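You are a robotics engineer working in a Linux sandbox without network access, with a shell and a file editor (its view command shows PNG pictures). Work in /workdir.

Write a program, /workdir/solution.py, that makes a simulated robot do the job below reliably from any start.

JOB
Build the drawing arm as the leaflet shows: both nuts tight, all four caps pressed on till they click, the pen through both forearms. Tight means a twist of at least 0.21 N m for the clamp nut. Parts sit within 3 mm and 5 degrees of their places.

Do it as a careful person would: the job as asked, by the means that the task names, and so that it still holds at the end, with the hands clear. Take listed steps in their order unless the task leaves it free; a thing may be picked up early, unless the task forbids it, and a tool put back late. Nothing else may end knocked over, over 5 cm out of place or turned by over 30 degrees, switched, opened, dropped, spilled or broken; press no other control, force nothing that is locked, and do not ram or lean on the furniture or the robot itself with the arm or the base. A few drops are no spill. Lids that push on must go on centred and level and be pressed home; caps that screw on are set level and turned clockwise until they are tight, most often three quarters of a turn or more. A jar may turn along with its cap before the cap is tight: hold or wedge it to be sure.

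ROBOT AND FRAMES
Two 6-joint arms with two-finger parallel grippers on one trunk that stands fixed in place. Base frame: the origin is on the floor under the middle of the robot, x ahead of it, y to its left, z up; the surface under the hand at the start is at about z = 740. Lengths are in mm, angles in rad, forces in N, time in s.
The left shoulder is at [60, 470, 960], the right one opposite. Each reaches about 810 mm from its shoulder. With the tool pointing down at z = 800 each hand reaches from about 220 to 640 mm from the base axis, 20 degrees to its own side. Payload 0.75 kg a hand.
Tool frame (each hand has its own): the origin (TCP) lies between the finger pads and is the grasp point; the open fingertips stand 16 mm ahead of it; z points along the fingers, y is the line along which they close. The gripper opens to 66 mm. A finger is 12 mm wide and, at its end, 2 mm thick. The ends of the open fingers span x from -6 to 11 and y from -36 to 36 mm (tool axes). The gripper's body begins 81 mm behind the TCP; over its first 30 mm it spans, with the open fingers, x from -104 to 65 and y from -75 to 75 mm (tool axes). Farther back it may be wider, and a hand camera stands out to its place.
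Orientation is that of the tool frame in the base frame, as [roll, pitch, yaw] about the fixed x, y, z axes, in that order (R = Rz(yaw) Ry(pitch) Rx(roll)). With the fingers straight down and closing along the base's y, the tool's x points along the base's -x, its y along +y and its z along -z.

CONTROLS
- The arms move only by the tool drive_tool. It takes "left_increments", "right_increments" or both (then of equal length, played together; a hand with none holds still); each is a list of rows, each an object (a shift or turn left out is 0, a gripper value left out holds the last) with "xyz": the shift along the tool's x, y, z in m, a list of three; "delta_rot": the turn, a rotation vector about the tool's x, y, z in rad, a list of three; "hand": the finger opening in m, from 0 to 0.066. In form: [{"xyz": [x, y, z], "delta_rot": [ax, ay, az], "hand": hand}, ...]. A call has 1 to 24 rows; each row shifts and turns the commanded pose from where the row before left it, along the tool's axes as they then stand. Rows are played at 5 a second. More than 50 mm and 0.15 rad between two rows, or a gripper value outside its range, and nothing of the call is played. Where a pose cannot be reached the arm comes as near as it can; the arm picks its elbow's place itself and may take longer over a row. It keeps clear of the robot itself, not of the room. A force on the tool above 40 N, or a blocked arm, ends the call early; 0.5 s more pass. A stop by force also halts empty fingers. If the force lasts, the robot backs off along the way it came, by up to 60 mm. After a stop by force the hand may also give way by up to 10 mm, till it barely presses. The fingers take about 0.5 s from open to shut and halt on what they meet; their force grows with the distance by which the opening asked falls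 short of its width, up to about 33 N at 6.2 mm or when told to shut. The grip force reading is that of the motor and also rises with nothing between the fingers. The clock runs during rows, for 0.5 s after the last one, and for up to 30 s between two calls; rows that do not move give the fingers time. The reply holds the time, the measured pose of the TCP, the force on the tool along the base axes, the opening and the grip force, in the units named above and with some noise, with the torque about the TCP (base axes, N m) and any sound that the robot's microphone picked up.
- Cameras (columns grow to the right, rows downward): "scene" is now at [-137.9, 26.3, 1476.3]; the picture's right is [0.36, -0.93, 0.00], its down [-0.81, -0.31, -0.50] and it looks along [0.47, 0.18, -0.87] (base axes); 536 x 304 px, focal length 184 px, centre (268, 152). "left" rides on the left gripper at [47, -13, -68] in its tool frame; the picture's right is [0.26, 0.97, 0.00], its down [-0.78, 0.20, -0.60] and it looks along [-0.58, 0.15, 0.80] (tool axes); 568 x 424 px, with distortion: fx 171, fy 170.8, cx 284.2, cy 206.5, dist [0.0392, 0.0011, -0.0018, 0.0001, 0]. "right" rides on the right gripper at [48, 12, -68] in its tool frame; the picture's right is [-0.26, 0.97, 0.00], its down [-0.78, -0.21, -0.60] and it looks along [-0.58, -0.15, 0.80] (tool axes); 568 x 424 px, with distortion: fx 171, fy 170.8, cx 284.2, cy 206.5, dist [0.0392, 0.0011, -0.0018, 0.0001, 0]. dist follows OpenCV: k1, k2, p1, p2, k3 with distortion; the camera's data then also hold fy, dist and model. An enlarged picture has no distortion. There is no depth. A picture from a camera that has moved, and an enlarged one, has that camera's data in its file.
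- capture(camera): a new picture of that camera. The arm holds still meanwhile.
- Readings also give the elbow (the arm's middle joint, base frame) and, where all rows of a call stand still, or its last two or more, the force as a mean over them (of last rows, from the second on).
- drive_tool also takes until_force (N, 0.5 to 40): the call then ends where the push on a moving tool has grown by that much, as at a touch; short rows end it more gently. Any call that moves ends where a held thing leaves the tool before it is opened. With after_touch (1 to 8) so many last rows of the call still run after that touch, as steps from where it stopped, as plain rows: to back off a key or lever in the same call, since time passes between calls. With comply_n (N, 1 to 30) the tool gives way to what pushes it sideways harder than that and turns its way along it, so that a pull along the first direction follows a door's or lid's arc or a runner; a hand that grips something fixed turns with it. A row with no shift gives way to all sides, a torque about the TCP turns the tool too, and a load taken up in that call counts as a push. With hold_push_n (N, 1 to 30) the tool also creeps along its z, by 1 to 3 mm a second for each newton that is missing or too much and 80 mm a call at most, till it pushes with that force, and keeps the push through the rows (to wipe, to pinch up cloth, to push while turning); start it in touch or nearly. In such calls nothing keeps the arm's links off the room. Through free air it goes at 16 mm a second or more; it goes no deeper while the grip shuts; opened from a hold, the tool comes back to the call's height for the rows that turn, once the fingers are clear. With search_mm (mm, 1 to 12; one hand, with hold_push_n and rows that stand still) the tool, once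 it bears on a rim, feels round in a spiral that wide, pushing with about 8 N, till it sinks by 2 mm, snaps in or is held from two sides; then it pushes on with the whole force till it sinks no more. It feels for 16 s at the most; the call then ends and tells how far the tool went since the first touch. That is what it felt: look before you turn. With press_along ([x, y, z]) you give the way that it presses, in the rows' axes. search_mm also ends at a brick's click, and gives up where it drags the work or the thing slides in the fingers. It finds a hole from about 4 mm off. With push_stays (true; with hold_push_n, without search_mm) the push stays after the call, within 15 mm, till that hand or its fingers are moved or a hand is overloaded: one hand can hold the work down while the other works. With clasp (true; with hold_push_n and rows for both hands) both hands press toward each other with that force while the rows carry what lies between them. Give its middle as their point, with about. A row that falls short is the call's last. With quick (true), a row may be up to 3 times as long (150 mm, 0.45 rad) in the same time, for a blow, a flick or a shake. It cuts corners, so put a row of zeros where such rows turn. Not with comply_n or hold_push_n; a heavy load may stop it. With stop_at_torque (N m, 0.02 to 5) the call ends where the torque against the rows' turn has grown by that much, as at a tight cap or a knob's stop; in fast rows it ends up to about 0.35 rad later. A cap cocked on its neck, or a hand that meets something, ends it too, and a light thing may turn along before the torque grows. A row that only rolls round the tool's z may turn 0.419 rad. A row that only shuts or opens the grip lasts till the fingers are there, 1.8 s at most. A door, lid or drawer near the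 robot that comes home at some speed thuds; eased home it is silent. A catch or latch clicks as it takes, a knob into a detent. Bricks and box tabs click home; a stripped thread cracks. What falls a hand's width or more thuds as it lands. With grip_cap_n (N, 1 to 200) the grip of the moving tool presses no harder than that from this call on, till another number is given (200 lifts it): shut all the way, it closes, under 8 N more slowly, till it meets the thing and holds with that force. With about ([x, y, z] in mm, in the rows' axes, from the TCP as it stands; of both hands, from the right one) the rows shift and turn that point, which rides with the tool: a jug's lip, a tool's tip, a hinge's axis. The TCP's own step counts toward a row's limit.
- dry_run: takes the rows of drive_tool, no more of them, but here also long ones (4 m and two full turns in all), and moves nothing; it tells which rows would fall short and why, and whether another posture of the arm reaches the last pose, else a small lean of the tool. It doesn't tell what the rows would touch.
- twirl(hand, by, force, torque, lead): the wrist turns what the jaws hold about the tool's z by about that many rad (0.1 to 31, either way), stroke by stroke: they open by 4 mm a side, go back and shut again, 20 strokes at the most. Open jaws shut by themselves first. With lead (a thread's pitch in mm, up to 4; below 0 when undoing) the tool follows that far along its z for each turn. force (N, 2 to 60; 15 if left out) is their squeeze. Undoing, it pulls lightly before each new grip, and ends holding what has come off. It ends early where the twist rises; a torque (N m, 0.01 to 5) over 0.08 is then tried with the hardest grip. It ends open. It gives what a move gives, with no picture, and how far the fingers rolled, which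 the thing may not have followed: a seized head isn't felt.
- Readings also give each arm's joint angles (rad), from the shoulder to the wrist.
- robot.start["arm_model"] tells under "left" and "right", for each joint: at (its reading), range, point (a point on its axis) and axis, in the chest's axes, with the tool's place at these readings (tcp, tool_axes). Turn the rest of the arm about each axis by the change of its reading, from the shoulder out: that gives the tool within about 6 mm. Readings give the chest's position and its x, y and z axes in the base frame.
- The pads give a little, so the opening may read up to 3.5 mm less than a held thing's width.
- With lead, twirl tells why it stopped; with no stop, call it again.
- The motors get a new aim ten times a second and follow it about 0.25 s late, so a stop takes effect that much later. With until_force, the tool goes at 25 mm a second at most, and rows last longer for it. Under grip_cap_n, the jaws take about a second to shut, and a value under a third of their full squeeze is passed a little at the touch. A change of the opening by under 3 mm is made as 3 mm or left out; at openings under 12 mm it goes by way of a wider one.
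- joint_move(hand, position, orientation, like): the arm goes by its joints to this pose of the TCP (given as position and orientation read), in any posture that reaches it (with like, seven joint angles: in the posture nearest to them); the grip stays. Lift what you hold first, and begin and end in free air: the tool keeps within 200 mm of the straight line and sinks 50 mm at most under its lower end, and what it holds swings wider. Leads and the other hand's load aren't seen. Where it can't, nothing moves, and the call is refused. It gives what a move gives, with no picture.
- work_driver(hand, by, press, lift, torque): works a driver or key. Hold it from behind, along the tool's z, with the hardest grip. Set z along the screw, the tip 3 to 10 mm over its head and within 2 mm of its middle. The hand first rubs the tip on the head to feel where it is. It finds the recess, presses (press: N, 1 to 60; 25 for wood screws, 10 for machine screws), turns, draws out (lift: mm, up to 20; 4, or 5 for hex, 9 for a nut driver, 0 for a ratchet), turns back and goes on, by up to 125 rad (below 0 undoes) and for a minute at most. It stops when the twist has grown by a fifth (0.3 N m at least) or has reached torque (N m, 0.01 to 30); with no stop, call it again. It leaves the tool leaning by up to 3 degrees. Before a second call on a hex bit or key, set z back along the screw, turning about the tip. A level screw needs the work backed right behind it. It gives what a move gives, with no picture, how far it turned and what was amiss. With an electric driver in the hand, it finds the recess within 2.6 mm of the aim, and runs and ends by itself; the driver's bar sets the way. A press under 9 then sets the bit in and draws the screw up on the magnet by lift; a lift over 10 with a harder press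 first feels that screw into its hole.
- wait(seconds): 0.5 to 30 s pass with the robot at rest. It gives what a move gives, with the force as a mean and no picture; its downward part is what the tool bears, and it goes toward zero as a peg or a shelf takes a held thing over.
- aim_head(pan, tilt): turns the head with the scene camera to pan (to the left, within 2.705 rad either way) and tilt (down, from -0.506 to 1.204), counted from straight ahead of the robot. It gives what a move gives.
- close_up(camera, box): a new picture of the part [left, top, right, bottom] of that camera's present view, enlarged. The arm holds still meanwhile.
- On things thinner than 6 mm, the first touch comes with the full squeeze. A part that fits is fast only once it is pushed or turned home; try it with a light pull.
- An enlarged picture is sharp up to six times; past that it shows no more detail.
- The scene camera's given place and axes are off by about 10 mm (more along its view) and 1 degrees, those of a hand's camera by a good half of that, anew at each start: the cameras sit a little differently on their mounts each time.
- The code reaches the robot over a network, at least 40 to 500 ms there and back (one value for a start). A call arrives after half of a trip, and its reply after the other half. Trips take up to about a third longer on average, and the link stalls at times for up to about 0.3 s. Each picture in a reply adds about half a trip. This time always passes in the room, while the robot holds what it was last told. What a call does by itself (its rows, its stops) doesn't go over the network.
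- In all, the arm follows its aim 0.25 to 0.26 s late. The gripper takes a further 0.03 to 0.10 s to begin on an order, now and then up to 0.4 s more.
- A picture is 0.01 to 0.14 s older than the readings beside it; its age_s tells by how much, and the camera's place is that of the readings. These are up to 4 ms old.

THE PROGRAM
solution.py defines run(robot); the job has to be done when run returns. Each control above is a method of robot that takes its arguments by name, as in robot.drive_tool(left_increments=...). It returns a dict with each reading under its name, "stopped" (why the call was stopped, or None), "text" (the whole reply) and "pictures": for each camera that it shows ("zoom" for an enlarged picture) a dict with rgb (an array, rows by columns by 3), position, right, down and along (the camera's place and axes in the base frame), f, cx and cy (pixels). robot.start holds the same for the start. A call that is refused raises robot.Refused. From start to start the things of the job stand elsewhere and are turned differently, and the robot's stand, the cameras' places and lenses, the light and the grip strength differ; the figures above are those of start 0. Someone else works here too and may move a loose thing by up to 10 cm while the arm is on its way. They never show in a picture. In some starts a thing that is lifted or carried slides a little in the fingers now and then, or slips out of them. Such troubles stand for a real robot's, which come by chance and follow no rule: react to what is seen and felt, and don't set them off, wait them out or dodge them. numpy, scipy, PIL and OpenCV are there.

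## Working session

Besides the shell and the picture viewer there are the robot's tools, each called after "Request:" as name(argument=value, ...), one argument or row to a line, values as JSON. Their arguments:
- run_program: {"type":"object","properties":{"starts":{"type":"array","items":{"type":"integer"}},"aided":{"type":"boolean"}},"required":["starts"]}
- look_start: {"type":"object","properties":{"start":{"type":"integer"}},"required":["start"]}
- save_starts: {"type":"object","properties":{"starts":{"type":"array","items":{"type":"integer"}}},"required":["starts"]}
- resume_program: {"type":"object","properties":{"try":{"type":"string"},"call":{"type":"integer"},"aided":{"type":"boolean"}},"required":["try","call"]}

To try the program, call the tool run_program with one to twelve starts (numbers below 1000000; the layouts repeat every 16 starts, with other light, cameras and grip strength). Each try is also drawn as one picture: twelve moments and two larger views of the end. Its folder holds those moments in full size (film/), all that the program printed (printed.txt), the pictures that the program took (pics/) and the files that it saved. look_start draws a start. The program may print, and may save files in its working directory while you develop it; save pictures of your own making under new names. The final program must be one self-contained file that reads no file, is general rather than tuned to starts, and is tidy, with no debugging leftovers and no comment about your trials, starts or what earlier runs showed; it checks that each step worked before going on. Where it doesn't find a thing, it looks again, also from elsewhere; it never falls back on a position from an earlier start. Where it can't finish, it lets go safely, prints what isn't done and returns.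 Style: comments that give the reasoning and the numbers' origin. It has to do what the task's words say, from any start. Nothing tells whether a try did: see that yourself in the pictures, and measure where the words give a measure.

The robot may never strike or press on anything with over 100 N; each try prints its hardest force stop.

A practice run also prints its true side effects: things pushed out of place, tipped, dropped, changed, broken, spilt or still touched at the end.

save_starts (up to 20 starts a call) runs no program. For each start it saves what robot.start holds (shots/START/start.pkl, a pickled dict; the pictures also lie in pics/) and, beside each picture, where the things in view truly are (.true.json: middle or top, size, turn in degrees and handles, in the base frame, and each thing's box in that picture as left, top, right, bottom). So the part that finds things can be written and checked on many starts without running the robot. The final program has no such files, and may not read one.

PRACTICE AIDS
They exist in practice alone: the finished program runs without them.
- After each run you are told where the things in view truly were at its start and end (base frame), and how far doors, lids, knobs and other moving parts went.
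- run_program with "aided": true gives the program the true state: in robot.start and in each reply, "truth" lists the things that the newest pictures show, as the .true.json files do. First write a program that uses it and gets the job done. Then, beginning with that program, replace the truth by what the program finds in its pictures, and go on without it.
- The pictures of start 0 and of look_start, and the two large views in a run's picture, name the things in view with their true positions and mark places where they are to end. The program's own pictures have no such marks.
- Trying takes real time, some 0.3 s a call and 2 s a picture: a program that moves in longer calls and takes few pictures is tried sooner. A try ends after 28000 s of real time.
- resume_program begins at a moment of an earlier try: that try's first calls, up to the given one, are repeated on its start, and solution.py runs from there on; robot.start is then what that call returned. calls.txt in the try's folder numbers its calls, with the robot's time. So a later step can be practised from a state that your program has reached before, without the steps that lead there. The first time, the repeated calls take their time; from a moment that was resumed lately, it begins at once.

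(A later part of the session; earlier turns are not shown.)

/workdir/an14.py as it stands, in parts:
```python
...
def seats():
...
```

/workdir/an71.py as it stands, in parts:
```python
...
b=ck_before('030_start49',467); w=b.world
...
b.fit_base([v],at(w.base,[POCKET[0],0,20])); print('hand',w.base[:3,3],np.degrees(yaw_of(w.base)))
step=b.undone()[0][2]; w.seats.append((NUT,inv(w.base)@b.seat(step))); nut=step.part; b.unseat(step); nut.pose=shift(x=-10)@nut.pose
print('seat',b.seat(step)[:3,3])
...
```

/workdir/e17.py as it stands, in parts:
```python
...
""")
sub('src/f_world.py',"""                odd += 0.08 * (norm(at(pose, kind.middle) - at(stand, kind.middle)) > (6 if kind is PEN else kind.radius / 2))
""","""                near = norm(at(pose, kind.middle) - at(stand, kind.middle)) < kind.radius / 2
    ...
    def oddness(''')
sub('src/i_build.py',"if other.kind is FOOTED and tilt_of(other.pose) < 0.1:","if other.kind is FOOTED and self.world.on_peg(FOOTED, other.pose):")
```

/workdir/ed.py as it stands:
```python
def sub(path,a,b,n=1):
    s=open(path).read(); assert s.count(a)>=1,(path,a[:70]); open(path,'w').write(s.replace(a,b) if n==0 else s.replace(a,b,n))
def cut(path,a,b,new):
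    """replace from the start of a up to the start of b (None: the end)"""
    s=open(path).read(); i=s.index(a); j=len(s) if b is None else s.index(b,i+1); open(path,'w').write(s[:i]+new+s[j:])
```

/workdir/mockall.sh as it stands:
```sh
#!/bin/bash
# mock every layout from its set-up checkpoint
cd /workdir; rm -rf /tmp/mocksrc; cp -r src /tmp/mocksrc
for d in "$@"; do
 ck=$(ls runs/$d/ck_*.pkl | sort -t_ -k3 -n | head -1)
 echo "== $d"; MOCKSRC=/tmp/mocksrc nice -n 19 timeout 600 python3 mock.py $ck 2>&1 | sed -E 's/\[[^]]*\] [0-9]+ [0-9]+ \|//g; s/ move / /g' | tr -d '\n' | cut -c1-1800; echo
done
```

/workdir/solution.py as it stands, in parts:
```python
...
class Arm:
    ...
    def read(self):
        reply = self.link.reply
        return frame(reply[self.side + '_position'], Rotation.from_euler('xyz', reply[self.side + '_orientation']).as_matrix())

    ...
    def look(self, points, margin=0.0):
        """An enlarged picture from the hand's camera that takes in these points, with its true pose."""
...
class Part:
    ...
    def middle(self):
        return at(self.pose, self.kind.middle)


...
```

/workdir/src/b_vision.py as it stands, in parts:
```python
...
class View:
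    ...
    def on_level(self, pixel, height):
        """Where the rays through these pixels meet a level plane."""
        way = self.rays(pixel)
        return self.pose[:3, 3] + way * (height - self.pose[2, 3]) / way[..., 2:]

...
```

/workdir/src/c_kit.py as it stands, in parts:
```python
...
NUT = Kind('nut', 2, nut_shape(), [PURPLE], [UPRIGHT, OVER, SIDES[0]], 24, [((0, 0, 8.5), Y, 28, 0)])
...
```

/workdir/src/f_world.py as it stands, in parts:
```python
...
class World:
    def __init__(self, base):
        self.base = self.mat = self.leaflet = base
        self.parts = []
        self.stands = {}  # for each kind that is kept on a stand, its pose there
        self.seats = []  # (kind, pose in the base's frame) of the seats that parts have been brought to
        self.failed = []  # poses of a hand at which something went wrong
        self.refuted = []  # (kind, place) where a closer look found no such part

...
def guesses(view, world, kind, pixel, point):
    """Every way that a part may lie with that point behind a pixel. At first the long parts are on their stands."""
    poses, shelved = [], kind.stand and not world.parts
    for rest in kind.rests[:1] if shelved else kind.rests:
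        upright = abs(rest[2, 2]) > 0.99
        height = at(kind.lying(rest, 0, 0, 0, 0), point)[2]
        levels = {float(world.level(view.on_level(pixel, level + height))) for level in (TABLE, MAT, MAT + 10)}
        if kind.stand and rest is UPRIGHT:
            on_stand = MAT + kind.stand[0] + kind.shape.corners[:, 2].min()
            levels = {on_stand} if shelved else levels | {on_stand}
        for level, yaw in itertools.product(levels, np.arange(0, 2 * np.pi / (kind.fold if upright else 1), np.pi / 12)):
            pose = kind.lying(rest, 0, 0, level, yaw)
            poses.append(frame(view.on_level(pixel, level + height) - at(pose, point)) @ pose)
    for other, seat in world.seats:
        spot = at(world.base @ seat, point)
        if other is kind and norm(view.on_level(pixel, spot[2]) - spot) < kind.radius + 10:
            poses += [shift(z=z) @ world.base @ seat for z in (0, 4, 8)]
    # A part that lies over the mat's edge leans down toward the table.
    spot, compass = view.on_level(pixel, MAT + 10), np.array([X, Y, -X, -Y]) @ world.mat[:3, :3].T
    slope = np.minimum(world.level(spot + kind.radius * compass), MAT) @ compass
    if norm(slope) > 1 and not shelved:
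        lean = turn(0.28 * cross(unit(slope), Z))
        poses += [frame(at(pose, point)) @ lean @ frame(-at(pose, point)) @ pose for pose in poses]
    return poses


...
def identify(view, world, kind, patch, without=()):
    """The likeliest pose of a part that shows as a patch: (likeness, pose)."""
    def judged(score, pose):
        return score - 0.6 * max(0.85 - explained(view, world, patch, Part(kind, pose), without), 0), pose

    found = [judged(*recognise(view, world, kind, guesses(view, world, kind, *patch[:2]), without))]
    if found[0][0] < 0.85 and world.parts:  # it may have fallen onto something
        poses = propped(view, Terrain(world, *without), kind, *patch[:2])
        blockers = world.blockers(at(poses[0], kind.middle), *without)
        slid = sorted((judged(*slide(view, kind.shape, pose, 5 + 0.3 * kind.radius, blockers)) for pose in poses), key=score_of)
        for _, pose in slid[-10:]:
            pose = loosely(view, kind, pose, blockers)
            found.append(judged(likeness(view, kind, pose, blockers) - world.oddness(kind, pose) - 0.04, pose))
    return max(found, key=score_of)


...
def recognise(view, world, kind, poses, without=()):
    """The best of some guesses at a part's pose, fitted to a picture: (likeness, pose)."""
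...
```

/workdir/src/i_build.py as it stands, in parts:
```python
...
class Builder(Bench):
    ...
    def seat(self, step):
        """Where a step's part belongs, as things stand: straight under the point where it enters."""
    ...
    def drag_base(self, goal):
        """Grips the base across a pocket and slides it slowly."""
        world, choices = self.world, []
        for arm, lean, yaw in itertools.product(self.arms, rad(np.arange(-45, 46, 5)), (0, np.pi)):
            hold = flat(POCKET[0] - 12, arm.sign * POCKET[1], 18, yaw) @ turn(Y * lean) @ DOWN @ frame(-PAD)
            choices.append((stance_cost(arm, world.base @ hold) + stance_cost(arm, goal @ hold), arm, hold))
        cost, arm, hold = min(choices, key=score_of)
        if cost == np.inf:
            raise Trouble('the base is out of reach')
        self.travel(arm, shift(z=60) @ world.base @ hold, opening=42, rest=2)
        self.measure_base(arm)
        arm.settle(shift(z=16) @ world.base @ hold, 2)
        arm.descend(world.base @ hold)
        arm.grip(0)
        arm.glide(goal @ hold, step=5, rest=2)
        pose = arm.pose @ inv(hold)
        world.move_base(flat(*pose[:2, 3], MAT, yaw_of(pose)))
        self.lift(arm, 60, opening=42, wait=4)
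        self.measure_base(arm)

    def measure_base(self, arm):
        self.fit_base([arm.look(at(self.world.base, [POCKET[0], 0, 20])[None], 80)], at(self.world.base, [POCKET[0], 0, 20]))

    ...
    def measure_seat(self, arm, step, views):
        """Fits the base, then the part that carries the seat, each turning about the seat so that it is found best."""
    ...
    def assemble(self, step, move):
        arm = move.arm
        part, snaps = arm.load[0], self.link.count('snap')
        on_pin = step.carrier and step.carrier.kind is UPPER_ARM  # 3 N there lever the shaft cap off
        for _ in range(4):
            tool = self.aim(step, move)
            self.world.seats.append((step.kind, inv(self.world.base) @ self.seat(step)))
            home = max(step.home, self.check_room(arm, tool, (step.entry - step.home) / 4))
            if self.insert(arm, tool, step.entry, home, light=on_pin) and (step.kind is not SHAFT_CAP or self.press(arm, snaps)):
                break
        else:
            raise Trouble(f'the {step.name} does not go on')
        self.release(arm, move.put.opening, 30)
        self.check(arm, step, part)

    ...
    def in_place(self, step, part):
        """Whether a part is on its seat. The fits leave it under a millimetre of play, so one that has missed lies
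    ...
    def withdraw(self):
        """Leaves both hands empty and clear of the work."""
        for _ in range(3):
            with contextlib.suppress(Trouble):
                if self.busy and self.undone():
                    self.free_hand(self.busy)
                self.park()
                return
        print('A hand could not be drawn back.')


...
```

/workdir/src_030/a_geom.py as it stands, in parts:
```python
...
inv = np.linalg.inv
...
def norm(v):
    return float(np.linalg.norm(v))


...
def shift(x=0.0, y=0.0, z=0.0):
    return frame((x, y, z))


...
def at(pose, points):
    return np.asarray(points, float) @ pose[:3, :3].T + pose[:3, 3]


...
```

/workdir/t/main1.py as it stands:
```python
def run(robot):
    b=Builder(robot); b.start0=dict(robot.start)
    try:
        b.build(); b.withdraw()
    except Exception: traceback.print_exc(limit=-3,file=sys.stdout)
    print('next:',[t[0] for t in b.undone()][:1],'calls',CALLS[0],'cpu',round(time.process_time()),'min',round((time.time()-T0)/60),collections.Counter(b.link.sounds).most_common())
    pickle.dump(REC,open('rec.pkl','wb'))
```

```bash
cd /workdir && python3 - <<'E'
from ed import *
F='src/f_world.py'
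cut(F,"    for other, seat in world.seats:","    # A part that lies over the mat's edge leans","")
sub(F,"""    if found[0][0] < 0.85 and world.parts:  # it may""","""    for seat in [world.base @ seat for (other, _), seat in world.seats.items() if other is kind]:
        spot = at(seat, patch.point)
        if norm(view.on_level(patch.pixel, spot[2]) - spot) < kind.radius + 10:
            found.append(judged(*recognise(view, world, kind, [shift(z=z) @ seat for z in (0, 4, 8)], without)))
    if max(found, key=score_of)[0] < 0.85 and world.parts:  # it may""")
sub(F,"self.seats = []  # (kind, pose in the base's frame) of the seats that parts have been brought to","self.seats = {}  # for each (kind, step) whose part has been brought to its seat, that seat in the base's frame")
sub('src/i_build.py',"self.world.seats.append((step.kind, inv(self.world.base) @ self.seat(step)))","self.world.seats[step.kind, step.name] = inv(self.world.base) @ self.seat(step)")
sub('an71.py',"w.seats.append((NUT,inv(w.base)@b.seat(step)))","w.seats[NUT,'r']=inv(w.base)@b.seat(step)")
E
timeout 200 python3 an71.py | tail -8; (bash mockall.sh 030_start50 030_start59 030_start61 030_start63 > /tmp/mockall.txt 2>&1 &) ; sleep 200; cat /tmp/mockall.txt
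```

```text
seat [482.98 -31.77 804.88]
survey [477.64 -31.08 812.86] 0.0007754599510397015
0.9569506786062044 [482.85 -32.22 804.84] 0.0023220026837936065
True
52 0.9240675791079953 [524.63 -33.77 760.02] 0.6222222222222222 | 0.9050316400009836 [477.64 -31.08 812.86] 1.0
52 1.0000000059604646 [518.8   88.47 760.02] 0.23484848484848486 | 0.8393275039880833 [467.11  81.39 818.33] 1.0
26 0.6238461598066183 [466.03 -16.12 773.92] 0.40145985401459855 | 0.5768857994714849 [443.18  -9.09 801.19] 1.0
26 0.6232467592072176 [472.17  54.83 773.56] 0.02857142857142857 | 0.4880756585958143 [441.8   51.1  799.84] 1.0
== 030_start50
next [] 706 3382  left servo | 91 left True 0.81 lean 20.00  104  right servo | 115 right True 0.61 lean 20.00  130  slate | 141 left True 0.06 lean 5.00  153  clamp bar | 165 right True 1.48 lean -20.00  180  left nut | 192 left True 1.96 lean 15.00  262  right nut | 273 right True 0.90 lean 5.00  369  left upper arm | 377 left True 1.49 lean -15.00  393  right upper arm | 402 left False 0.12 lean 5.00  419 right True 1.33 lean -15.00  434  left shaft cap | 444 left True 0.18 lean 20.00  457  right shaft cap | 467 left True 0.59 lean 25.00  482  right ring | 494 right True 0.32 lean -1.50  511  footed forearm | 521 left True 0.68 lean 5.04  539  left ring | 550 right True 1.07 lean 24.99  566  plain forearm | 576 right True 0.37 lean 0.04  591  left elbow cap | 600 right True 0.98 lean 29.24  616 pinch left [397.9 83.7 818.9] [42.8 38.8 123.3 -20.1 -60.4 94.8] [4.9 -8.3 -2.6] | 627  right elbow cap | 635 right True 0.55 lean 16.06  651 pinch right [398.6 -83.7 818.9] [42.5 38.9 122.9 -22.2 -59.0 93.6] [4.8 8.4 -2.6] | 670  pen | 678 right True 0.02 lean 5.00  

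== 030_start59
next [] 751 35119  left servo | 131 right True 0.94 lean 30.00  145  right servo | 155 right True 0.58 lean 20.00  169  slate | 180 left True 0.10 lean 5.00  192  clamp bar | 204 right True 1.60 lean -20.00  219  left nut | 231 left True 1.58 lean 10.00  301  right nut | 312 right True 0.90 lean 10.00  408  left upper arm | 416 left True 1.21 lean -10.00  432  right upper arm | 442 left False 0.02 lean 0.00  460 right True 1.40 lean -15.00  475  left shaft cap | 485 left True 0.18 lean 20.00  499  right shaft cap | 510 left True 0.59 lean 25.00  525  right ring | 536 right True 0.33 lean -1.50  553  footed forearm | 563 left True 0.67 lean 0.04  581  left ring | 592 right True 1.07 lean 24.99  609  plain forearm | 621 right True 0.40 lean 4.96  637  left elbow cap | 645 right True 1.01 lean 29.99  660 pinch left [398.2 83.7 818.9] [43.4 39.2 123.1 -23.7 -58.0 97.4] [4.8 -8.4 -2.6] | 671  right elbow cap | 679 right True 0.46 lean 16.06  694 pinch right [398.3 -83.7 818.9] [41.5 39.0 123.1 -18.5 -57.7 99.8] [4.8 8.4 -2.6] | 713  pen | 723 right True 0.02 lean 5.00  

== 030_start61
next [] 828 45142  left servo | 153 left False 0.49 lean 25.00  173 right True 0.95 lean 30.00  188  right servo | 198 right True 0.51 lean 20.00  213  slate | 224 left True 0.69 lean 25.00  235  clamp bar | 246 right True 2.62 lean -20.00  261  left nut | 273 left False 11.33 lean -50.00  289 left True 2.76 lean 30.00  365  right nut | 375 right True 0.78 lean 5.00  467  left upper arm | 479 left True 3.92 lean -20.00  495  right upper arm | 505 left False 0.51 lean 20.00  522 right True 1.39 lean -10.00  537  left shaft cap | 547 left True 1.35 lean 35.00  562  right shaft cap | 573 left True 1.70 lean 40.00  589  right ring | 600 right True 0.31 lean -1.50  618  footed forearm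 | 630 left True 2.52 lean 35.61  647  left ring | 658 right True 0.85 lean 24.24  673  plain forearm | 681 right True 0.50 lean 4.96  697  left elbow cap | 707 right True 0.81 lean 19.24  721 pinch left [443.1 16.6 818.9] [53.1 45.2 105.3 7.6 -45.7 -96.9] [6.8 -6.8 -2.6] | 732  right elbow cap | 741 right False 1.42 lean -38.54  757 right True 2.18 lean 49.98  771 pinch right [450.1 -145.6 818.9] [28.4 39.2 122.0 -37.6 -59.2 101.4] [4.8 8.4 -2.6] | 788  pen | 797 right True 0.31 lean 25.00  

== 030_start63
next [] 798 44121  left servo | 133 left True 2.01 lean -25.00  146  right servo | 158 right True 1.68 lean 30.00  171  slate | 182 left True 0.21 lean 5.00  193  clamp bar | 205 right False 4.83 lean -20.00  222 left True 2.32 lean 35.00  237  left nut | 261 left False 5.14 lean 40.00  281 left True 1.75 lean 20.00  353  right nut | 364 right True 1.82 lean 20.00  459  left upper arm | 467 left True 2.29 lean -20.00  483  right upper arm | 493 left False 0.04 lean 5.00  510 right True 1.79 lean -20.00  525  left shaft cap | 535 left True 0.74 lean 30.00  548  right shaft cap | 556 left True 0.90 lean 35.00  572  right ring | 584 right True 0.37 lean 6.30  603  footed forearm | 616 left True 1.13 lean 20.61  634  left ring | 645 right True 1.57 lean 34.24  660  plain forearm | 668 right True 1.39 lean 14.96  684  left elbow cap | 694 right True 2.49 lean 34.24  708 pinch left [446.6 78.4 818.9] [46.2 41.3 115.7 2.9 -51.7 -88.4] [6.9 -6.8 -2.6] | 719  right elbow cap | 728 right True 0.39 lean 6.30  742 pinch right [454.9 -83.7 818.9] [36.6 42.3 113.0 -33.0 -50.5 99.8] [4.8 8.4 -2.6] | 762  pen | 770 right True 0.41 lean 25.00  
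```

```bash
cd /workdir && python3 - <<'E'
from ed import *
sub('src/i_build.py',"""                self.measure_base(arm)
                if self.in_place(step, part):""","""                with contextlib.suppress(Trouble):
                    self.measure_seat(arm, step, [arm.look(part.middle[None], 70)])
                if self.in_place(step, part):""")
E
python3 build.py t/dbg.py t/main1.py && python3 -c "import ast;ast.parse(open('solution.py').read())" && timeout 200 python3 mock.py runs/030_start59/ck_*[0-9][0-9][0-9].pkl 2>&1 | head -0; timeout 200 python3 mock.py $(ls runs/030_start59/ck_5*.pkl | head -1) "s=b.undone()[0][2]; p=b.choose(s); p.pose=b.seat(s)" 2>&1 | cut -c1-200 | head; rm -rf src_031; cp -r src src_031
```

```text
next [] 816 18
533 
 right upper arm | 537 
 left shaft cap | 548 move left True 0.29 lean 15.00 [0.0 0.0 6.5] 34 34 | 563 
 right shaft cap | 574 move left True 0.46 lean 20.00 [0.0 0.0 6.5] 34 34 | 589 
 right ring | 601 move right True 0.05 lean 6.06 [0.0 0.0 5.5] 34 34 | 620 
 footed forearm | 632 move left True 0.72 lean 0.28 [0.0 0.0 7.0] 34 34 | 650 
 left ring | 661 move right True 1.21 lean 28.36 [0.0 0.0 5.5] 34 34 | 676 
 plain forearm | 684 move right True 0.40 lean 4.95 [0.0 0.0 7.0] 34 34 | 700 
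 left elbow cap | 709 move right True 1.33 lean 28.36 [0.0 0.0 6.5] 31 31 | 724 pinch left [386.4 86.4 820.7] [37.1 40.3 120.7 -46.1 -61.5 -76.4] [2.7 -9.3 -2.4] | 735 
```

Request:
run_program(
  starts=[77,79,65,70,69,71,74,76,66,67,73,78],
)

```text
start 77: the program ran to its end; ended at 3052 s after 1301 calls; force stops 0; side effects: da pen is still touched; picture: runs/032_start77/film.png
truly, at the start (base frame, mm): drawing slate middle [465.0, 100.0, 761.0], turned -90.0 degrees; servo motor middle [460.0, -3.0, 780.0], turned -20.0 degrees; upper arm middle [585.0, 197.0, 768.0], turned -90.0 degrees; spacer ring middle [475.0, -322.0, 755.0], turned 110.0 degrees; footed forearm middle [665.0, 181.0, 775.0], turned -90.0 degrees; servo motor middle [394.0, -236.0, 780.0], turned -172.0 degrees; upper arm middle [530.0, 197.0, 768.0], turned -90.0 degrees; spacer ring middle [520.0, -450.0, 755.0], turned -90.0 degrees; plain forearm middle [595.0, -404.0, 763.0], turned -90.0 degrees; clamp bar middle [675.0, -390.0, 762.0], turned -90.0 degrees; felt pen middle [674.0, -520.0, 802.0], turned -90.0 degrees; shaft cap middle [545.0, 14.0, 756.0], turned 113.0 degrees; elbow cap middle [455.0, -450.0, 756.0], turned -90.0 degrees; clamp nut middle [655.0, 48.0, 757.0], turned -178.0 degrees; shaft cap middle [406.0, -26.0, 756.0], turned -48.0 degrees; elbow cap middle [357.0, -454.0, 746.0], turned 72.0 degrees
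truly, at the end (base frame, mm): drawing slate middle [373.0, -69.0, 763.0], turned -92.0 degrees; servo motor middle [503.0, -43.0, 790.0], turned -92.0 degrees; upper arm middle [471.0, -18.0, 815.0], turned 132.0 degrees; spacer ring middle [449.0, 6.0, 819.0], turned 67.0 degrees; footed forearm middle [412.0, -33.0, 790.0], turned -134.0 degrees; servo motor middle [501.0, -102.0, 790.0], turned -91.0 degrees; upper arm middle [468.0, -125.0, 815.0], turned -136.0 degrees; plain forearm middle [410.0, -107.0, 821.0], turned 130.0 degrees; clamp bar middle [515.0, -72.0, 800.0], turned -92.0 degrees; felt pen middle [374.0, -51.0, 893.0], turned -134.0 degrees; shaft cap middle [491.0, -102.0, 819.0], turned -13.0 degrees; elbow cap middle [449.0, 6.0, 831.0], turned 135.0 degrees; clamp nut middle [518.0, -16.0, 810.0], turned -93.0 degrees; shaft cap middle [493.0, -43.0, 819.0], turned -7.0 degrees; elbow cap middle [444.0, -148.0, 831.0], turned -18.0 degrees; clamp nut middle [514.0, -130.0, 811.0], turned -68.0 degrees
Could not fit the left servo: the servo has turned in the hand.
Could not fit the right servo: the servo has turned in the hand.
Could not fit the right nut: the right arm was stopped: stopped in row 5 (right hand): the held thing left the tool; the commanded pose is now the measured one.
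Could not fit the footed forearm: the footed forearm is not in its place.
Traceback (most recent call last):
  File "solution.py", line 843, in play
    self.send(rows, last, **options)
    ~~~~~~~~~^^^^^^^^^^^^^^^^^^^^^^^
  File "solution.py", line 847, in send
    reply = self.link.call('drive_tool', **{self.side + '_increments': rows[first:first + 24]}, **options)
  File "solution.py", line 2591, in _counted
    if OWN[0]>LIMIT[0] or time.time()-T0>60*LIMIT[1]: raise SystemError('guard: out of calls or time')
                                                      ^^^^^^^^^^^^^^^^^^^^^^^^^^^^^^^^^^^^^^^^^^^^^^^^
SystemError: guard: out of calls or time
next: ['fit the pen'] calls 1302 cpu 330 min 85 [('snap', 6), ('pop', 2)]

start 79: the program ran to its end; ended at 2128 s after 912 calls; force stops 0; side effects: none; picture: runs/032_start79/film.png
truly, at the start (base frame, mm): drawing slate middle [465.0, 200.0, 761.0], turned -90.0 degrees; servo motor middle [533.0, 106.0, 780.0], turned -122.0 degrees; upper arm middle [585.0, 297.0, 768.0], turned -90.0 degrees; spacer ring middle [461.0, -275.0, 755.0], turned 51.0 degrees; footed forearm middle [665.0, 281.0, 775.0], turned -90.0 degrees; servo motor middle [394.0, -153.0, 780.0], turned 39.0 degrees; upper arm middle [530.0, 297.0, 768.0], turned -90.0 degrees; spacer ring middle [520.0, -350.0, 755.0], turned -90.0 degrees; plain forearm middle [595.0, -304.0, 763.0], turned -90.0 degrees; clamp bar middle [675.0, -290.0, 762.0], turned -90.0 degrees; felt pen middle [674.0, -420.0, 802.0], turned -90.0 degrees; shaft cap middle [534.0, 190.0, 756.0], turned -17.0 degrees; elbow cap middle [370.0, -347.0, 746.0], turned 83.0 degrees; clamp nut middle [702.0, 184.0, 757.0], turned -154.0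 degrees; shaft cap middle [445.0, 89.0, 756.0], turned 8.0 degrees; elbow cap middle [455.0, -400.0, 756.0], turned -90.0 degrees
truly, at the end (base frame, mm): drawing slate middle [378.0, -2.0, 763.0], turned 93.0 degrees; servo motor middle [505.0, 35.0, 790.0], turned -87.0 degrees; upper arm middle [584.0, 297.0, 768.0], turned -90.0 degrees; spacer ring middle [461.0, -275.0, 755.0], turned 52.0 degrees; footed forearm middle [694.0, 291.0, 775.0], turned -55.0 degrees; servo motor middle [507.0, -25.0, 790.0], turned -87.0 degrees; upper arm middle [529.0, 297.0, 768.0], turned -90.0 degrees; spacer ring middle [520.0, -350.0, 755.0], turned -90.0 degrees; plain forearm middle [595.0, -304.0, 763.0], turned -90.0 degrees; clamp bar middle [520.0, 6.0, 800.0], turned -88.0 degrees; felt pen middle [674.0, -421.0, 802.0], turned -90.0 degrees; shaft cap middle [533.0, 190.0, 756.0], turned -16.0 degrees; elbow cap middle [370.0, -347.0, 746.0], turned 83.0 degrees; clamp nut middle [147.0, 71.0, 59.0], turned -42.0 degrees; shaft cap middle [413.0, 294.0, 756.0], turned -133.0 degrees; elbow cap middle [455.0, -400.0, 756.0], turned -90.0 degrees
Could not fit the clamp bar: the right arm was stopped: stopped in row 4 (right hand): the held thing left the tool; the commanded pose is now the measured one.
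Could not fit the left nut: the left arm was stopped: stopped in row 7 (left hand): the held thing left the tool; the commanded pose is now the measured one.
Could not fit the right nut: no nut is to be seen.
Could not fit the right nut: no nut is to be seen.
Could not fit the right nut: no nut is to be seen.
Could not fit the right nut: no nut is to be seen.
Could not fit the right nut: no nut is to be seen.
Could not fit the right nut: no nut is to be seen.
next: ['fit the right nut'] calls 912 cpu 235 min 59 [('thud', 1)]

start 65: the program ran to its end; ended at 2262 s after 916 calls; force stops 0; side effects: none; picture: runs/032_start65/film.png
truly, at the start (base frame, mm): drawing slate middle [365.0, 250.0, 761.0], turned -90.0 degrees; servo motor middle [481.0, 260.0, 780.0], turned 44.0 degrees; upper arm middle [485.0, 348.0, 768.0], turned -90.0 degrees; spacer ring middle [463.0, -135.0, 755.0], turned -165.0 degrees; footed forearm middle [565.0, 332.0, 775.0], turned -90.0 degrees; servo motor middle [351.0, -185.0, 780.0], turned -80.0 degrees; upper arm middle [430.0, 348.0, 768.0], turned -90.0 degrees; spacer ring middle [420.0, -300.0, 755.0], turned -90.0 degrees; plain forearm middle [495.0, -253.0, 763.0], turned -90.0 degrees; clamp bar middle [575.0, -240.0, 762.0], turned -90.0 degrees; felt pen middle [574.0, -370.0, 802.0], turned -90.0 degrees; shaft cap middle [359.0, 142.0, 756.0], turned -111.0 degrees; elbow cap middle [258.0, -306.0, 746.0], turned -11.0 degrees; clamp nut middle [621.0, 270.0, 757.0], turned -85.0 degrees; shaft cap middle [304.0, 77.0, 756.0], turned 149.0 degrees; elbow cap middle [355.0, -350.0, 756.0], turned -90.0 degrees
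truly, at the end (base frame, mm): drawing slate middle [326.0, -6.0, 763.0], turned 87.0 degrees; servo motor middle [457.0, 16.0, 790.0], turned -94.0 degrees; upper arm middle [419.0, -65.0, 815.0], turned -138.0 degrees; spacer ring middle [405.0, 67.0, 820.0], turned 178.0 degrees; footed forearm middle [366.0, 29.0, 790.0], turned -137.0 degrees; servo motor middle [453.0, -44.0, 790.0], turned -93.0 degrees; upper arm middle [426.0, 41.0, 815.0], turned 130.0 degrees; spacer ring middle [395.0, -87.0, 809.0], turned -67.0 degrees; plain forearm middle [361.0, -46.0, 821.0], turned 129.0 degrees; clamp bar middle [469.0, -15.0, 800.0], turned -93.0 degrees; felt pen middle [329.0, -6.0, 818.0], turned -157.0 degrees; shaft cap middle [443.0, -43.0, 819.0], turned 120.0 degrees; elbow cap middle [405.0, 67.0, 832.0], turned -108.0 degrees; clamp nut middle [472.0, 42.0, 811.0], turned -62.0 degrees; shaft cap middle [447.0, 16.0, 819.0], turned -145.0 degrees; elbow cap middle [395.0, -88.0, 831.0], turned -64.0 degrees
next: [] calls 916 cpu 165 min 68 [('snap', 4)]

start 70: the program ran to its end; ended at 2252 s after 999 calls; force stops 0; side effects: none; picture: runs/032_start70/film.png
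truly, at the start (base frame, mm): drawing slate middle [365.0, 300.0, 761.0], turned -90.0 degrees; servo motor middle [239.0, 164.0, 750.0], turned -22.0 degrees; upper arm middle [485.0, 398.0, 768.0], turned -90.0 degrees; spacer ring middle [296.0, -42.0, 755.0], turned -39.0 degrees; footed forearm middle [565.0, 382.0, 775.0], turned -90.0 degrees; servo motor middle [414.0, 190.0, 780.0], turned 110.0 degrees; upper arm middle [430.0, 398.0, 768.0], turned -90.0 degrees; spacer ring middle [420.0, -250.0, 755.0], turned -90.0 degrees; plain forearm middle [495.0, -203.0, 763.0], turned -90.0 degrees; clamp bar middle [575.0, -190.0, 762.0], turned -90.0 degrees; felt pen middle [574.0, -320.0, 802.0], turned -90.0 degrees; shaft cap middle [332.0, 216.0, 756.0], turned 61.0 degrees; elbow cap middle [372.0, -406.0, 746.0], turned -102.0 degrees; clamp nut middle [620.0, -71.0, 757.0], turned 167.0 degrees; shaft cap middle [273.0, 18.0, 746.0], turned -70.0 degrees; clamp nut middle [495.0, -320.0, 757.0], turned -90.0 degrees
truly, at the end (base frame, mm): drawing slate middle [325.0, 13.0, 763.0], turned 86.0 degrees; servo motor middle [452.0, -25.0, 790.0], turned -94.0 degrees; upper arm middle [418.0, -46.0, 815.0], turned -138.0 degrees; spacer ring middle [405.0, 86.0, 820.0], turned -33.0 degrees; footed forearm middle [366.0, 50.0, 791.0], turned -137.0 degrees; servo motor middle [456.0, 35.0, 790.0], turned -94.0 degrees; upper arm middle [426.0, 61.0, 815.0], turned 129.0 degrees; spacer ring middle [393.0, -67.0, 809.0], turned -46.0 degrees; plain forearm middle [361.0, -26.0, 820.0], turned 128.0 degrees; clamp bar middle [467.0, 5.0, 800.0], turned -94.0 degrees; felt pen middle [329.0, 15.0, 818.0], turned -52.0 degrees; shaft cap middle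 [446.0, 35.0, 819.0], turned -123.0 degrees; clamp nut middle [471.0, 61.0, 810.0], turned -144.0 degrees; shaft cap middle [442.0, -24.0, 819.0], turned 73.0 degrees; clamp nut middle [464.0, -53.0, 811.0], turned -11.0 degrees; teal t-shirt middle [650.0, -539.0, 775.0], its own corners (two of the hem, then the upper outer ends) [[655.0, -458.0, 742.0], [673.0, -534.0, 741.0], [552.0, -555.0, 741.0], [723.0, -478.0, 743.0]], the middle of its top edge [598.0, -631.0, 742.0], 17% lying open
Could not fit the right servo: the servo has turned in the hand.
next: [] calls 999 cpu 208 min 65 [('snap', 4)]

start 69: the program ran to its end; ended at 2231 s after 769 calls; force stops 0; side effects: none; picture: runs/032_start69/film.png
truly, at the start (base frame, mm): drawing slate middle [365.0, 200.0, 761.0], turned -90.0 degrees; servo motor middle [435.0, 134.0, 780.0], turned 94.0 degrees; upper arm middle [485.0, 297.0, 768.0], turned -90.0 degrees; spacer ring middle [268.0, -17.0, 748.0], turned 100.0 degrees; footed forearm middle [565.0, 281.0, 775.0], turned -90.0 degrees; servo motor middle [424.0, -219.0, 780.0], turned 158.0 degrees; upper arm middle [430.0, 297.0, 768.0], turned -90.0 degrees; spacer ring middle [623.0, -505.0, 745.0], turned -49.0 degrees; plain forearm middle [495.0, -304.0, 763.0], turned -90.0 degrees; clamp bar middle [575.0, -290.0, 762.0], turned -90.0 degrees; felt pen middle [574.0, -420.0, 802.0], turned -90.0 degrees; shaft cap middle [339.0, 87.0, 756.0], turned -58.0 degrees; elbow cap middle [529.0, -505.0, 746.0], turned 148.0 degrees; clamp nut middle [582.0, 189.0, 757.0], turned -174.0 degrees; shaft cap middle [457.0, 224.0, 756.0], turned -134.0 degrees; elbow cap middle [403.0, -534.0, 746.0], turned 145.0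 degrees
truly, at the end (base frame, mm): drawing slate middle [304.0, -3.0, 763.0], turned 92.0 degrees; servo motor middle [432.0, 31.0, 790.0], turned -88.0 degrees; upper arm middle [402.0, -53.0, 815.0], turned -133.0 degrees; spacer ring middle [259.0, -17.0, 748.0], turned 92.0 degrees; footed forearm middle [340.0, 35.0, 790.0], turned -132.0 degrees; servo motor middle [434.0, -28.0, 790.0], turned -88.0 degrees; upper arm middle [399.0, 54.0, 815.0], turned 137.0 degrees; plain forearm middle [495.0, -304.0, 763.0], turned -90.0 degrees; clamp bar middle [447.0, 2.0, 800.0], turned -89.0 degrees; felt pen middle [574.0, -420.0, 802.0], turned -90.0 degrees; shaft cap middle [424.0, -29.0, 819.0], turned -3.0 degrees; elbow cap middle [529.0, -505.0, 746.0], turned 148.0 degrees; clamp nut middle [445.0, 59.0, 811.0], turned -169.0 degrees; shaft cap middle [422.0, 31.0, 819.0], turned 79.0 degrees; elbow cap middle [403.0, -534.0, 746.0], turned 145.0 degrees; clamp nut middle [449.0, -55.0, 811.0], turned -7.0 degrees
Could not bring the base within reach: the ring is not where it was.
Could not bring the base within reach: the ring is not where it was.
Could not fit the left ring: the ring is not where it was.
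Could not fit the left ring: no way was found to take the ring.
Could not fit the left ring: no way was found to take the ring.
Could not fit the left ring: no way was found to take the ring.
Could not fit the left ring: no way was found to take the ring.
Could not fit the left ring: no way was found to take the ring.
next: ['fit the left ring'] calls 769 cpu 538 min 65 [('snap', 2)]

start 71: the program ran to its end; ended at 1952 s after 852 calls; force stops 0; side effects: none; picture: runs/032_start71/film.png
truly, at the start (base frame, mm): drawing slate middle [415.0, 250.0, 761.0], turned -90.0 degrees; servo motor middle [456.0, 150.0, 780.0], turned -118.0 degrees; upper arm middle [535.0, 348.0, 768.0], turned -90.0 degrees; spacer ring middle [514.0, -156.0, 755.0], turned -3.0 degrees; footed forearm middle [615.0, 332.0, 775.0], turned -90.0 degrees; servo motor middle [345.0, -142.0, 780.0], turned 44.0 degrees; upper arm middle [480.0, 348.0, 768.0], turned -90.0 degrees; plain forearm middle [545.0, -253.0, 763.0], turned -90.0 degrees; clamp bar middle [625.0, -240.0, 762.0], turned -90.0 degrees; felt pen middle [624.0, -370.0, 802.0], turned -90.0 degrees; shaft cap middle [358.0, 135.0, 756.0], turned -33.0 degrees; elbow cap middle [475.0, -493.0, 746.0], turned 84.0 degrees; clamp nut middle [634.0, 134.0, 757.0], turned -134.0 degrees; shaft cap middle [377.0, -31.0, 756.0], turned -65.0 degrees; elbow cap middle [359.0, -454.0, 746.0], turned -44.0 degrees; clamp nut middle [545.0, -370.0, 757.0], turned -90.0 degrees
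truly, at the end (base frame, mm): drawing slate middle [315.0, 2.0, 763.0], turned 88.0 degrees; servo motor middle [444.0, 28.0, 790.0], turned -92.0 degrees; upper arm middle [409.0, -54.0, 815.0], turned -136.0 degrees; footed forearm middle [352.0, 38.0, 790.0], turned -135.0 degrees; servo motor middle [443.0, -32.0, 790.0], turned -92.0 degrees; upper arm middle [412.0, 52.0, 815.0], turned 133.0 degrees; spacer ring middle [386.0, -77.0, 809.0], turned -99.0 degrees; plain forearm middle [350.0, -37.0, 821.0], turned 131.0 degrees; clamp bar middle [457.0, -2.0, 800.0], turned -92.0 degrees; felt pen middle [316.0, 1.0, 818.0], turned -107.0 degrees; shaft cap middle [434.0, 28.0, 819.0], turned 120.0 degrees; elbow cap middle [385.0, -77.0, 832.0], turned 74.0 degrees; clamp nut middle [459.0, 55.0, 810.0], turned 119.0 degrees; shaft cap middle [433.0, -32.0, 819.0], turned -35.0 degrees; clamp nut middle [455.0, -59.0, 811.0], turned 36.0 degrees
next: [] calls 852 cpu 168 min 59 [('snap', 4)]

start 74: the program ran to its end; ended at 2007 s after 949 calls; force stops 0; side effects: none; picture: runs/032_start74/film.png
truly, at the start (base frame, mm): drawing slate middle [415.0, 250.0, 761.0], turned -90.0 degrees; servo motor middle [500.0, 145.0, 780.0], turned 49.0 degrees; upper arm middle [535.0, 347.0, 768.0], turned -90.0 degrees; spacer ring middle [451.0, -151.0, 755.0], turned 162.0 degrees; footed forearm middle [615.0, 331.0, 775.0], turned -90.0 degrees; servo motor middle [362.0, -238.0, 780.0], turned 116.0 degrees; upper arm middle [480.0, 347.0, 768.0], turned -90.0 degrees; spacer ring middle [470.0, -300.0, 755.0], turned -90.0 degrees; plain forearm middle [545.0, -254.0, 763.0], turned -90.0 degrees; clamp bar middle [625.0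, -240.0, 762.0], turned -90.0 degrees; felt pen middle [624.0, -370.0, 802.0], turned -90.0 degrees; shaft cap middle [323.0, -33.0, 746.0], turned -16.0 degrees; elbow cap middle [320.0, -393.0, 746.0], turned 166.0 degrees; clamp nut middle [659.0, 205.0, 757.0], turned 92.0 degrees; shaft cap middle [323.0, 205.0, 746.0], turned -164.0 degrees; elbow cap middle [405.0, -350.0, 756.0], turned -90.0 degrees
truly, at the end (base frame, mm): drawing slate middle [318.0, -1.0, 763.0], turned 90.0 degrees; servo motor middle [445.0, 28.0, 790.0], turned -90.0 degrees; upper arm middle [413.0, -55.0, 815.0], turned -134.0 degrees; spacer ring middle [391.0, 76.0, 820.0], turned 92.0 degrees; footed forearm middle [355.0, 37.0, 791.0], turned -133.0 degrees; servo motor middle [445.0, -31.0, 790.0], turned -90.0 degrees; upper arm middle [413.0, 52.0, 815.0], turned 133.0 degrees; spacer ring middle [390.0, -78.0, 809.0], turned -5.0 degrees; plain forearm middle [354.0, -39.0, 820.0], turned 132.0 degrees; clamp bar middle [459.0, -1.0, 800.0], turned -90.0 degrees; felt pen middle [320.0, 0.0, 818.0], turned -99.0 degrees; shaft cap middle [435.0, -31.0, 819.0], turned 111.0 degrees; clamp nut middle [459.0, 56.0, 810.0], turned -75.0 degrees; shaft cap middle [435.0, 28.0, 819.0], turned 6.0 degrees; clamp nut middle [460.0, -58.0, 811.0], turned -125.0 degrees
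Could not fit the slate: the left arm was stopped: stopped in row 7 (left hand): the held thing left the tool; the commanded pose is now the measured one.
Could not fit the right upper arm: the left arm was stopped: stopped in row 14 (left hand): the held thing left the tool; the commanded pose is now the measured one.
Could not fit the right upper arm: the right arm was stopped: stopped in row 4 (right hand): the held thing left the tool; the commanded pose is now the measured one.
next: [] calls 949 cpu 154 min 56 [('snap', 4)]

start 76: the program ran to its end; ended at 2163 s after 966 calls; force stops 0; side effects: none; picture: runs/032_start76/film.png
truly, at the start (base frame, mm): drawing slate middle [315.0, 150.0, 761.0], turned -90.0 degrees; servo motor middle [408.0, 54.0, 780.0], turned -128.0 degrees; upper arm middle [435.0, 247.0, 768.0], turned -90.0 degrees; spacer ring middle [265.0, -250.0, 755.0], turned 60.0 degrees; footed forearm middle [515.0, 231.0, 775.0], turned -90.0 degrees; servo motor middle [282.0, -295.0, 780.0], turned 66.0 degrees; upper arm middle [380.0, 247.0, 768.0], turned -90.0 degrees; spacer ring middle [370.0, -400.0, 755.0], turned -90.0 degrees; plain forearm middle [445.0, -354.0, 763.0], turned -90.0 degrees; clamp bar middle [525.0, -340.0, 762.0], turned -90.0 degrees; felt pen middle [524.0, -470.0, 802.0], turned -90.0 degrees; shaft cap middle [312.0, 37.0, 756.0], turned 130.0 degrees; elbow cap middle [305.0, -400.0, 756.0], turned -90.0 degrees; clamp nut middle [497.0, 64.0, 757.0], turned -64.0 degrees; elbow cap middle [374.0, -558.0, 746.0], turned 37.0 degrees; clamp nut middle [445.0, -470.0, 757.0], turned -90.0 degrees
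truly, at the end (base frame, mm): drawing slate middle [318.0, -20.0, 763.0], turned -91.0 degrees; servo motor middle [447.0, 8.0, 790.0], turned -91.0 degrees; upper arm middle [413.0, -75.0, 815.0], turned -135.0 degrees; spacer ring middle [394.0, 57.0, 820.0], turned -64.0 degrees; footed forearm middle [357.0, 18.0, 791.0], turned -134.0 degrees; servo motor middle [446.0, -52.0, 790.0], turned -91.0 degrees; upper arm middle [416.0, 32.0, 815.0], turned 132.0 degrees; spacer ring middle [390.0, -98.0, 809.0], turned -53.0 degrees; plain forearm middle [355.0, -58.0, 820.0], turned 131.0 degrees; clamp bar middle [460.0, -22.0, 800.0], turned 89.0 degrees; felt pen middle [322.0, -19.0, 818.0], turned 86.0 degrees; shaft cap middle [436.0, -51.0, 819.0], turned 83.0 degrees; elbow cap middle [394.0, 57.0, 832.0], turned 113.0 degrees; clamp nut middle [462.0, 35.0, 810.0], turned 167.0 degrees; elbow cap middle [390.0, -98.0, 831.0], turned 106.0 degrees; clamp nut middle [459.0, -79.0, 811.0], turned -83.0 degrees
Could not fit the slate: the left arm was stopped: stopped in row 17 (left hand): the held thing left the tool; the commanded pose is now the measured one.
Could not fit the clamp bar: the clamp bar is not in its place.
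Could not fit the pen: the pen is not in its place.
next: [] calls 966 cpu 232 min 62 [('snap', 5), ('pop', 1)]

start 66: the program ran to its end; ended at 1727 s after 813 calls; force stops 0; side effects: none; picture: runs/032_start66/film.png
truly, at the start (base frame, mm): drawing slate middle [365.0, 250.0, 761.0], turned -90.0 degrees; servo motor middle [313.0, 34.0, 780.0], turned 159.0 degrees; upper arm middle [485.0, 348.0, 768.0], turned -90.0 degrees; spacer ring middle [308.0, -133.0, 755.0], turned 150.0 degrees; footed forearm middle [565.0, 332.0, 775.0], turned -90.0 degrees; servo motor middle [439.0, -199.0, 780.0], turned 87.0 degrees; upper arm middle [430.0, 348.0, 768.0], turned -90.0 degrees; plain forearm middle [495.0, -253.0, 763.0], turned -90.0 degrees; clamp bar middle [575.0, -240.0, 762.0], turned -90.0 degrees; felt pen middle [574.0, -370.0, 802.0], turned -90.0 degrees; shaft cap middle [361.0, 168.0, 756.0], turned 156.0 degrees; elbow cap middle [355.0, -300.0, 756.0], turned -90.0 degrees; clamp nut middle [671.0, 304.0, 747.0], turned -83.0 degrees; shaft cap middle [480.0, 183.0, 756.0], turned -20.0 degrees; elbow cap middle [314.0, -451.0, 746.0], turned -10.0 degrees; clamp nut middle [456.0, -468.0, 747.0], turned 140.0 degrees
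truly, at the end (base frame, mm): drawing slate middle [326.0, 4.0, 763.0], turned 90.0 degrees; servo motor middle [455.0, 34.0, 790.0], turned -90.0 degrees; upper arm middle [423.0, 58.0, 815.0], turned 134.0 degrees; spacer ring middle [400.0, 81.0, 820.0], turned 56.0 degrees; footed forearm middle [364.0, 42.0, 791.0], turned -132.0 degrees; servo motor middle [456.0, -26.0, 790.0], turned -90.0 degrees; upper arm middle [423.0, -49.0, 815.0], turned -134.0 degrees; plain forearm middle [364.0, -34.0, 821.0], turned 133.0 degrees; clamp bar middle [468.0, 5.0, 800.0], turned -90.0 degrees; felt pen middle [329.0, 3.0, 818.0], turned -151.0 degrees; shaft cap middle [446.0, -26.0, 819.0], turned -126.0 degrees; elbow cap middle [400.0, 81.0, 832.0], turned 118.0 degrees; clamp nut middle [469.0, 61.0, 810.0], turned 124.0 degrees; shaft cap middle [445.0, 34.0, 819.0], turned 1.0 degrees; clamp nut middle [469.0, -53.0, 811.0], turned 20.0 degrees
next: [] calls 813 cpu 163 min 54 [('snap', 4)]

start 67: the program ran to its end; ended at 2249 s after 955 calls; force stops 0; side effects: none; picture: runs/032_start67/film.png
truly, at the start (base frame, mm): drawing slate middle [415.0, 150.0, 761.0], turned -90.0 degrees; servo motor middle [553.0, 158.0, 780.0], turned -152.0 degrees; upper arm middle [535.0, 247.0, 768.0], turned -90.0 degrees; spacer ring middle [317.0, -227.0, 745.0], turned -12.0 degrees; footed forearm middle [615.0, 231.0, 775.0], turned -90.0 degrees; servo motor middle [419.0, -283.0, 780.0], turned -115.0 degrees; upper arm middle [480.0, 247.0, 768.0], turned -90.0 degrees; spacer ring middle [470.0, -400.0, 755.0], turned -90.0 degrees; plain forearm middle [545.0, -354.0, 763.0], turned -90.0 degrees; clamp bar middle [625.0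, -340.0, 762.0], turned -90.0 degrees; felt pen middle [624.0, -470.0, 802.0], turned -90.0 degrees; shaft cap middle [363.0, 178.0, 756.0], turned 0.0 degrees; elbow cap middle [447.0, -559.0, 746.0], turned 5.0 degrees; clamp nut middle [612.0, 60.0, 757.0], turned -173.0 degrees; shaft cap middle [483.0, 33.0, 756.0], turned 125.0 degrees; elbow cap middle [322.0, -452.0, 747.0], turned -89.0 degrees
truly, at the end (base frame, mm): drawing slate middle [328.0, -20.0, 763.0], turned 89.0 degrees; servo motor middle [457.0, 9.0, 790.0], turned -91.0 degrees; upper arm middle [424.0, 32.0, 815.0], turned 134.0 degrees; spacer ring middle [401.0, 56.0, 819.0], turned -113.0 degrees; footed forearm middle [365.0, 15.0, 790.0], turned -133.0 degrees; servo motor middle [456.0, -51.0, 790.0], turned -91.0 degrees; upper arm middle [423.0, -74.0, 815.0], turned -134.0 degrees; spacer ring middle [401.0, -97.0, 809.0], turned -124.0 degrees; plain forearm middle [364.0, -59.0, 821.0], turned 133.0 degrees; clamp bar middle [470.0, -20.0, 800.0], turned -91.0 degrees; felt pen middle [329.0, -21.0, 818.0], turned -121.0 degrees; shaft cap middle [446.0, -50.0, 819.0], turned -88.0 degrees; clamp nut middle [471.0, 36.0, 810.0], turned -44.0 degrees; shaft cap middle [447.0, 9.0, 819.0], turned -176.0 degrees; clamp nut middle [470.0, -78.0, 811.0], turned -51.0 degrees
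next: [] calls 955 cpu 176 min 64 [('snap', 4)]

start 73: the program ran to its end; ended at 2943 s after 1077 calls; force stops 0; side effects: none; picture: runs/032_start73/film.png
truly, at the start (base frame, mm): drawing slate middle [365.0, 300.0, 761.0], turned -90.0 degrees; servo motor middle [264.0, 106.0, 775.0], turned 129.0 degrees; upper arm middle [485.0, 398.0, 768.0], turned -90.0 degrees; spacer ring middle [447.0, -223.0, 755.0], turned -128.0 degrees; footed forearm middle [565.0, 382.0, 775.0], turned -90.0 degrees; servo motor middle [300.0, -191.0, 780.0], turned 139.0 degrees; upper arm middle [430.0, 398.0, 768.0], turned -90.0 degrees; spacer ring middle [510.0, -409.0, 745.0], turned -164.0 degrees; plain forearm middle [495.0, -203.0, 763.0], turned -90.0 degrees; clamp bar middle [575.0, -190.0, 762.0], turned -90.0 degrees; felt pen middle [574.0, -320.0, 802.0], turned -90.0 degrees; shaft cap middle [417.0, 177.0, 756.0], turned 34.0 degrees; elbow cap middle [260.0, -298.0, 746.0], turned 32.0 degrees; clamp nut middle [520.0, 186.0, 757.0], turned 28.0 degrees; shaft cap middle [297.0, 266.0, 756.0], turned 108.0 degrees; elbow cap middle [353.0, -408.0, 746.0], turned 143.0 degrees
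truly, at the end (base frame, mm): drawing slate middle [321.0, 5.0, 763.0], turned 90.0 degrees; servo motor middle [450.0, -24.0, 790.0], turned -90.0 degrees; upper arm middle [418.0, 60.0, 816.0], turned 132.0 degrees; spacer ring middle [396.0, 84.0, 820.0], turned 166.0 degrees; footed forearm middle [359.0, 45.0, 791.0], turned -133.0 degrees; servo motor middle [450.0, 36.0, 790.0], turned -90.0 degrees; upper arm middle [417.0, -47.0, 815.0], turned -135.0 degrees; spacer ring middle [394.0, -70.0, 809.0], turned -135.0 degrees; plain forearm middle [359.0, -31.0, 820.0], turned 132.0 degrees; clamp bar middle [463.0, 7.0, 800.0], turned -90.0 degrees; felt pen middle [324.0, 8.0, 818.0], turned -54.0 degrees; shaft cap middle [440.0, -24.0, 819.0], turned 129.0 degrees; elbow cap middle [396.0, 84.0, 832.0], turned 163.0 degrees; clamp nut middle [464.0, 63.0, 810.0], turned -156.0 degrees; shaft cap middle [440.0, 36.0, 819.0], turned -36.0 degrees; elbow cap middle [394.0, -71.0, 831.0], turned -21.0 degrees
Could not bring the base within reach: the servo is not where it was.
Could not fit the right servo: the servo is not where it was.
Could not fit the footed forearm: the footed forearm does not go on.
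Could not fit the plain forearm: the right arm was stopped: stopped in row 7 (right hand): the held thing left the tool; the commanded pose is now the measured one.
next: [] calls 1077 cpu 460 min 84 [('snap', 5), ('pop', 1)]

start 78: the program ran to its end; ended at 1856 s after 869 calls; force stops 0; side effects: none; picture: runs/032_start78/film.png
truly, at the start (base frame, mm): drawing slate middle [365.0, 200.0, 761.0], turned -90.0 degrees; servo motor middle [308.0, -32.0, 780.0], turned 0.0 degrees; upper arm middle [485.0, 297.0, 768.0], turned -90.0 degrees; spacer ring middle [306.0, -253.0, 755.0], turned 65.0 degrees; footed forearm middle [565.0, 281.0, 775.0], turned -90.0 degrees; servo motor middle [260.0, -99.0, 774.0], turned 82.0 degrees; upper arm middle [430.0, 297.0, 768.0], turned -90.0 degrees; spacer ring middle [420.0, -350.0, 755.0], turned -90.0 degrees; plain forearm middle [495.0, -304.0, 763.0], turned -90.0 degrees; clamp bar middle [575.0, -290.0, 762.0], turned -90.0 degrees; felt pen middle [574.0, -420.0, 802.0], turned -90.0 degrees; shaft cap middle [348.0, 94.0, 756.0], turned 85.0 degrees; elbow cap middle [355.0, -350.0, 756.0], turned -90.0 degrees; clamp nut middle [579.0, 176.0, 757.0], turned 132.0 degrees; elbow cap middle [355.0, -400.0, 756.0], turned -90.0 degrees; clamp nut middle [480.0, -516.0, 747.0], turned -70.0 degrees
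truly, at the end (base frame, mm): drawing slate middle [315.0, -7.0, 763.0], turned 89.0 degrees; servo motor middle [444.0, 20.0, 790.0], turned -91.0 degrees; upper arm middle [411.0, 44.0, 815.0], turned 133.0 degrees; spacer ring middle [389.0, 68.0, 819.0], turned -165.0 degrees; footed forearm middle [352.0, 29.0, 790.0], turned -134.0 degrees; servo motor middle [443.0, -39.0, 790.0], turned -91.0 degrees; upper arm middle [410.0, -62.0, 815.0], turned -135.0 degrees; spacer ring middle [387.0, -85.0, 809.0], turned -43.0 degrees; plain forearm middle [351.0, -46.0, 821.0], turned 132.0 degrees; clamp bar middle [457.0, -9.0, 800.0], turned -92.0 degrees; felt pen middle [317.0, -8.0, 818.0], turned -54.0 degrees; shaft cap middle [433.0, -39.0, 819.0], turned -133.0 degrees; elbow cap middle [389.0, 68.0, 831.0], turned -49.0 degrees; clamp nut middle [458.0, 47.0, 810.0], turned 4.0 degrees; clamp nut middle [456.0, -67.0, 811.0], turned -133.0 degrees
Could not fit the left elbow cap: the left elbow cap is not in its place.
next: [] calls 869 cpu 204 min 54 [('snap', 4)]
```

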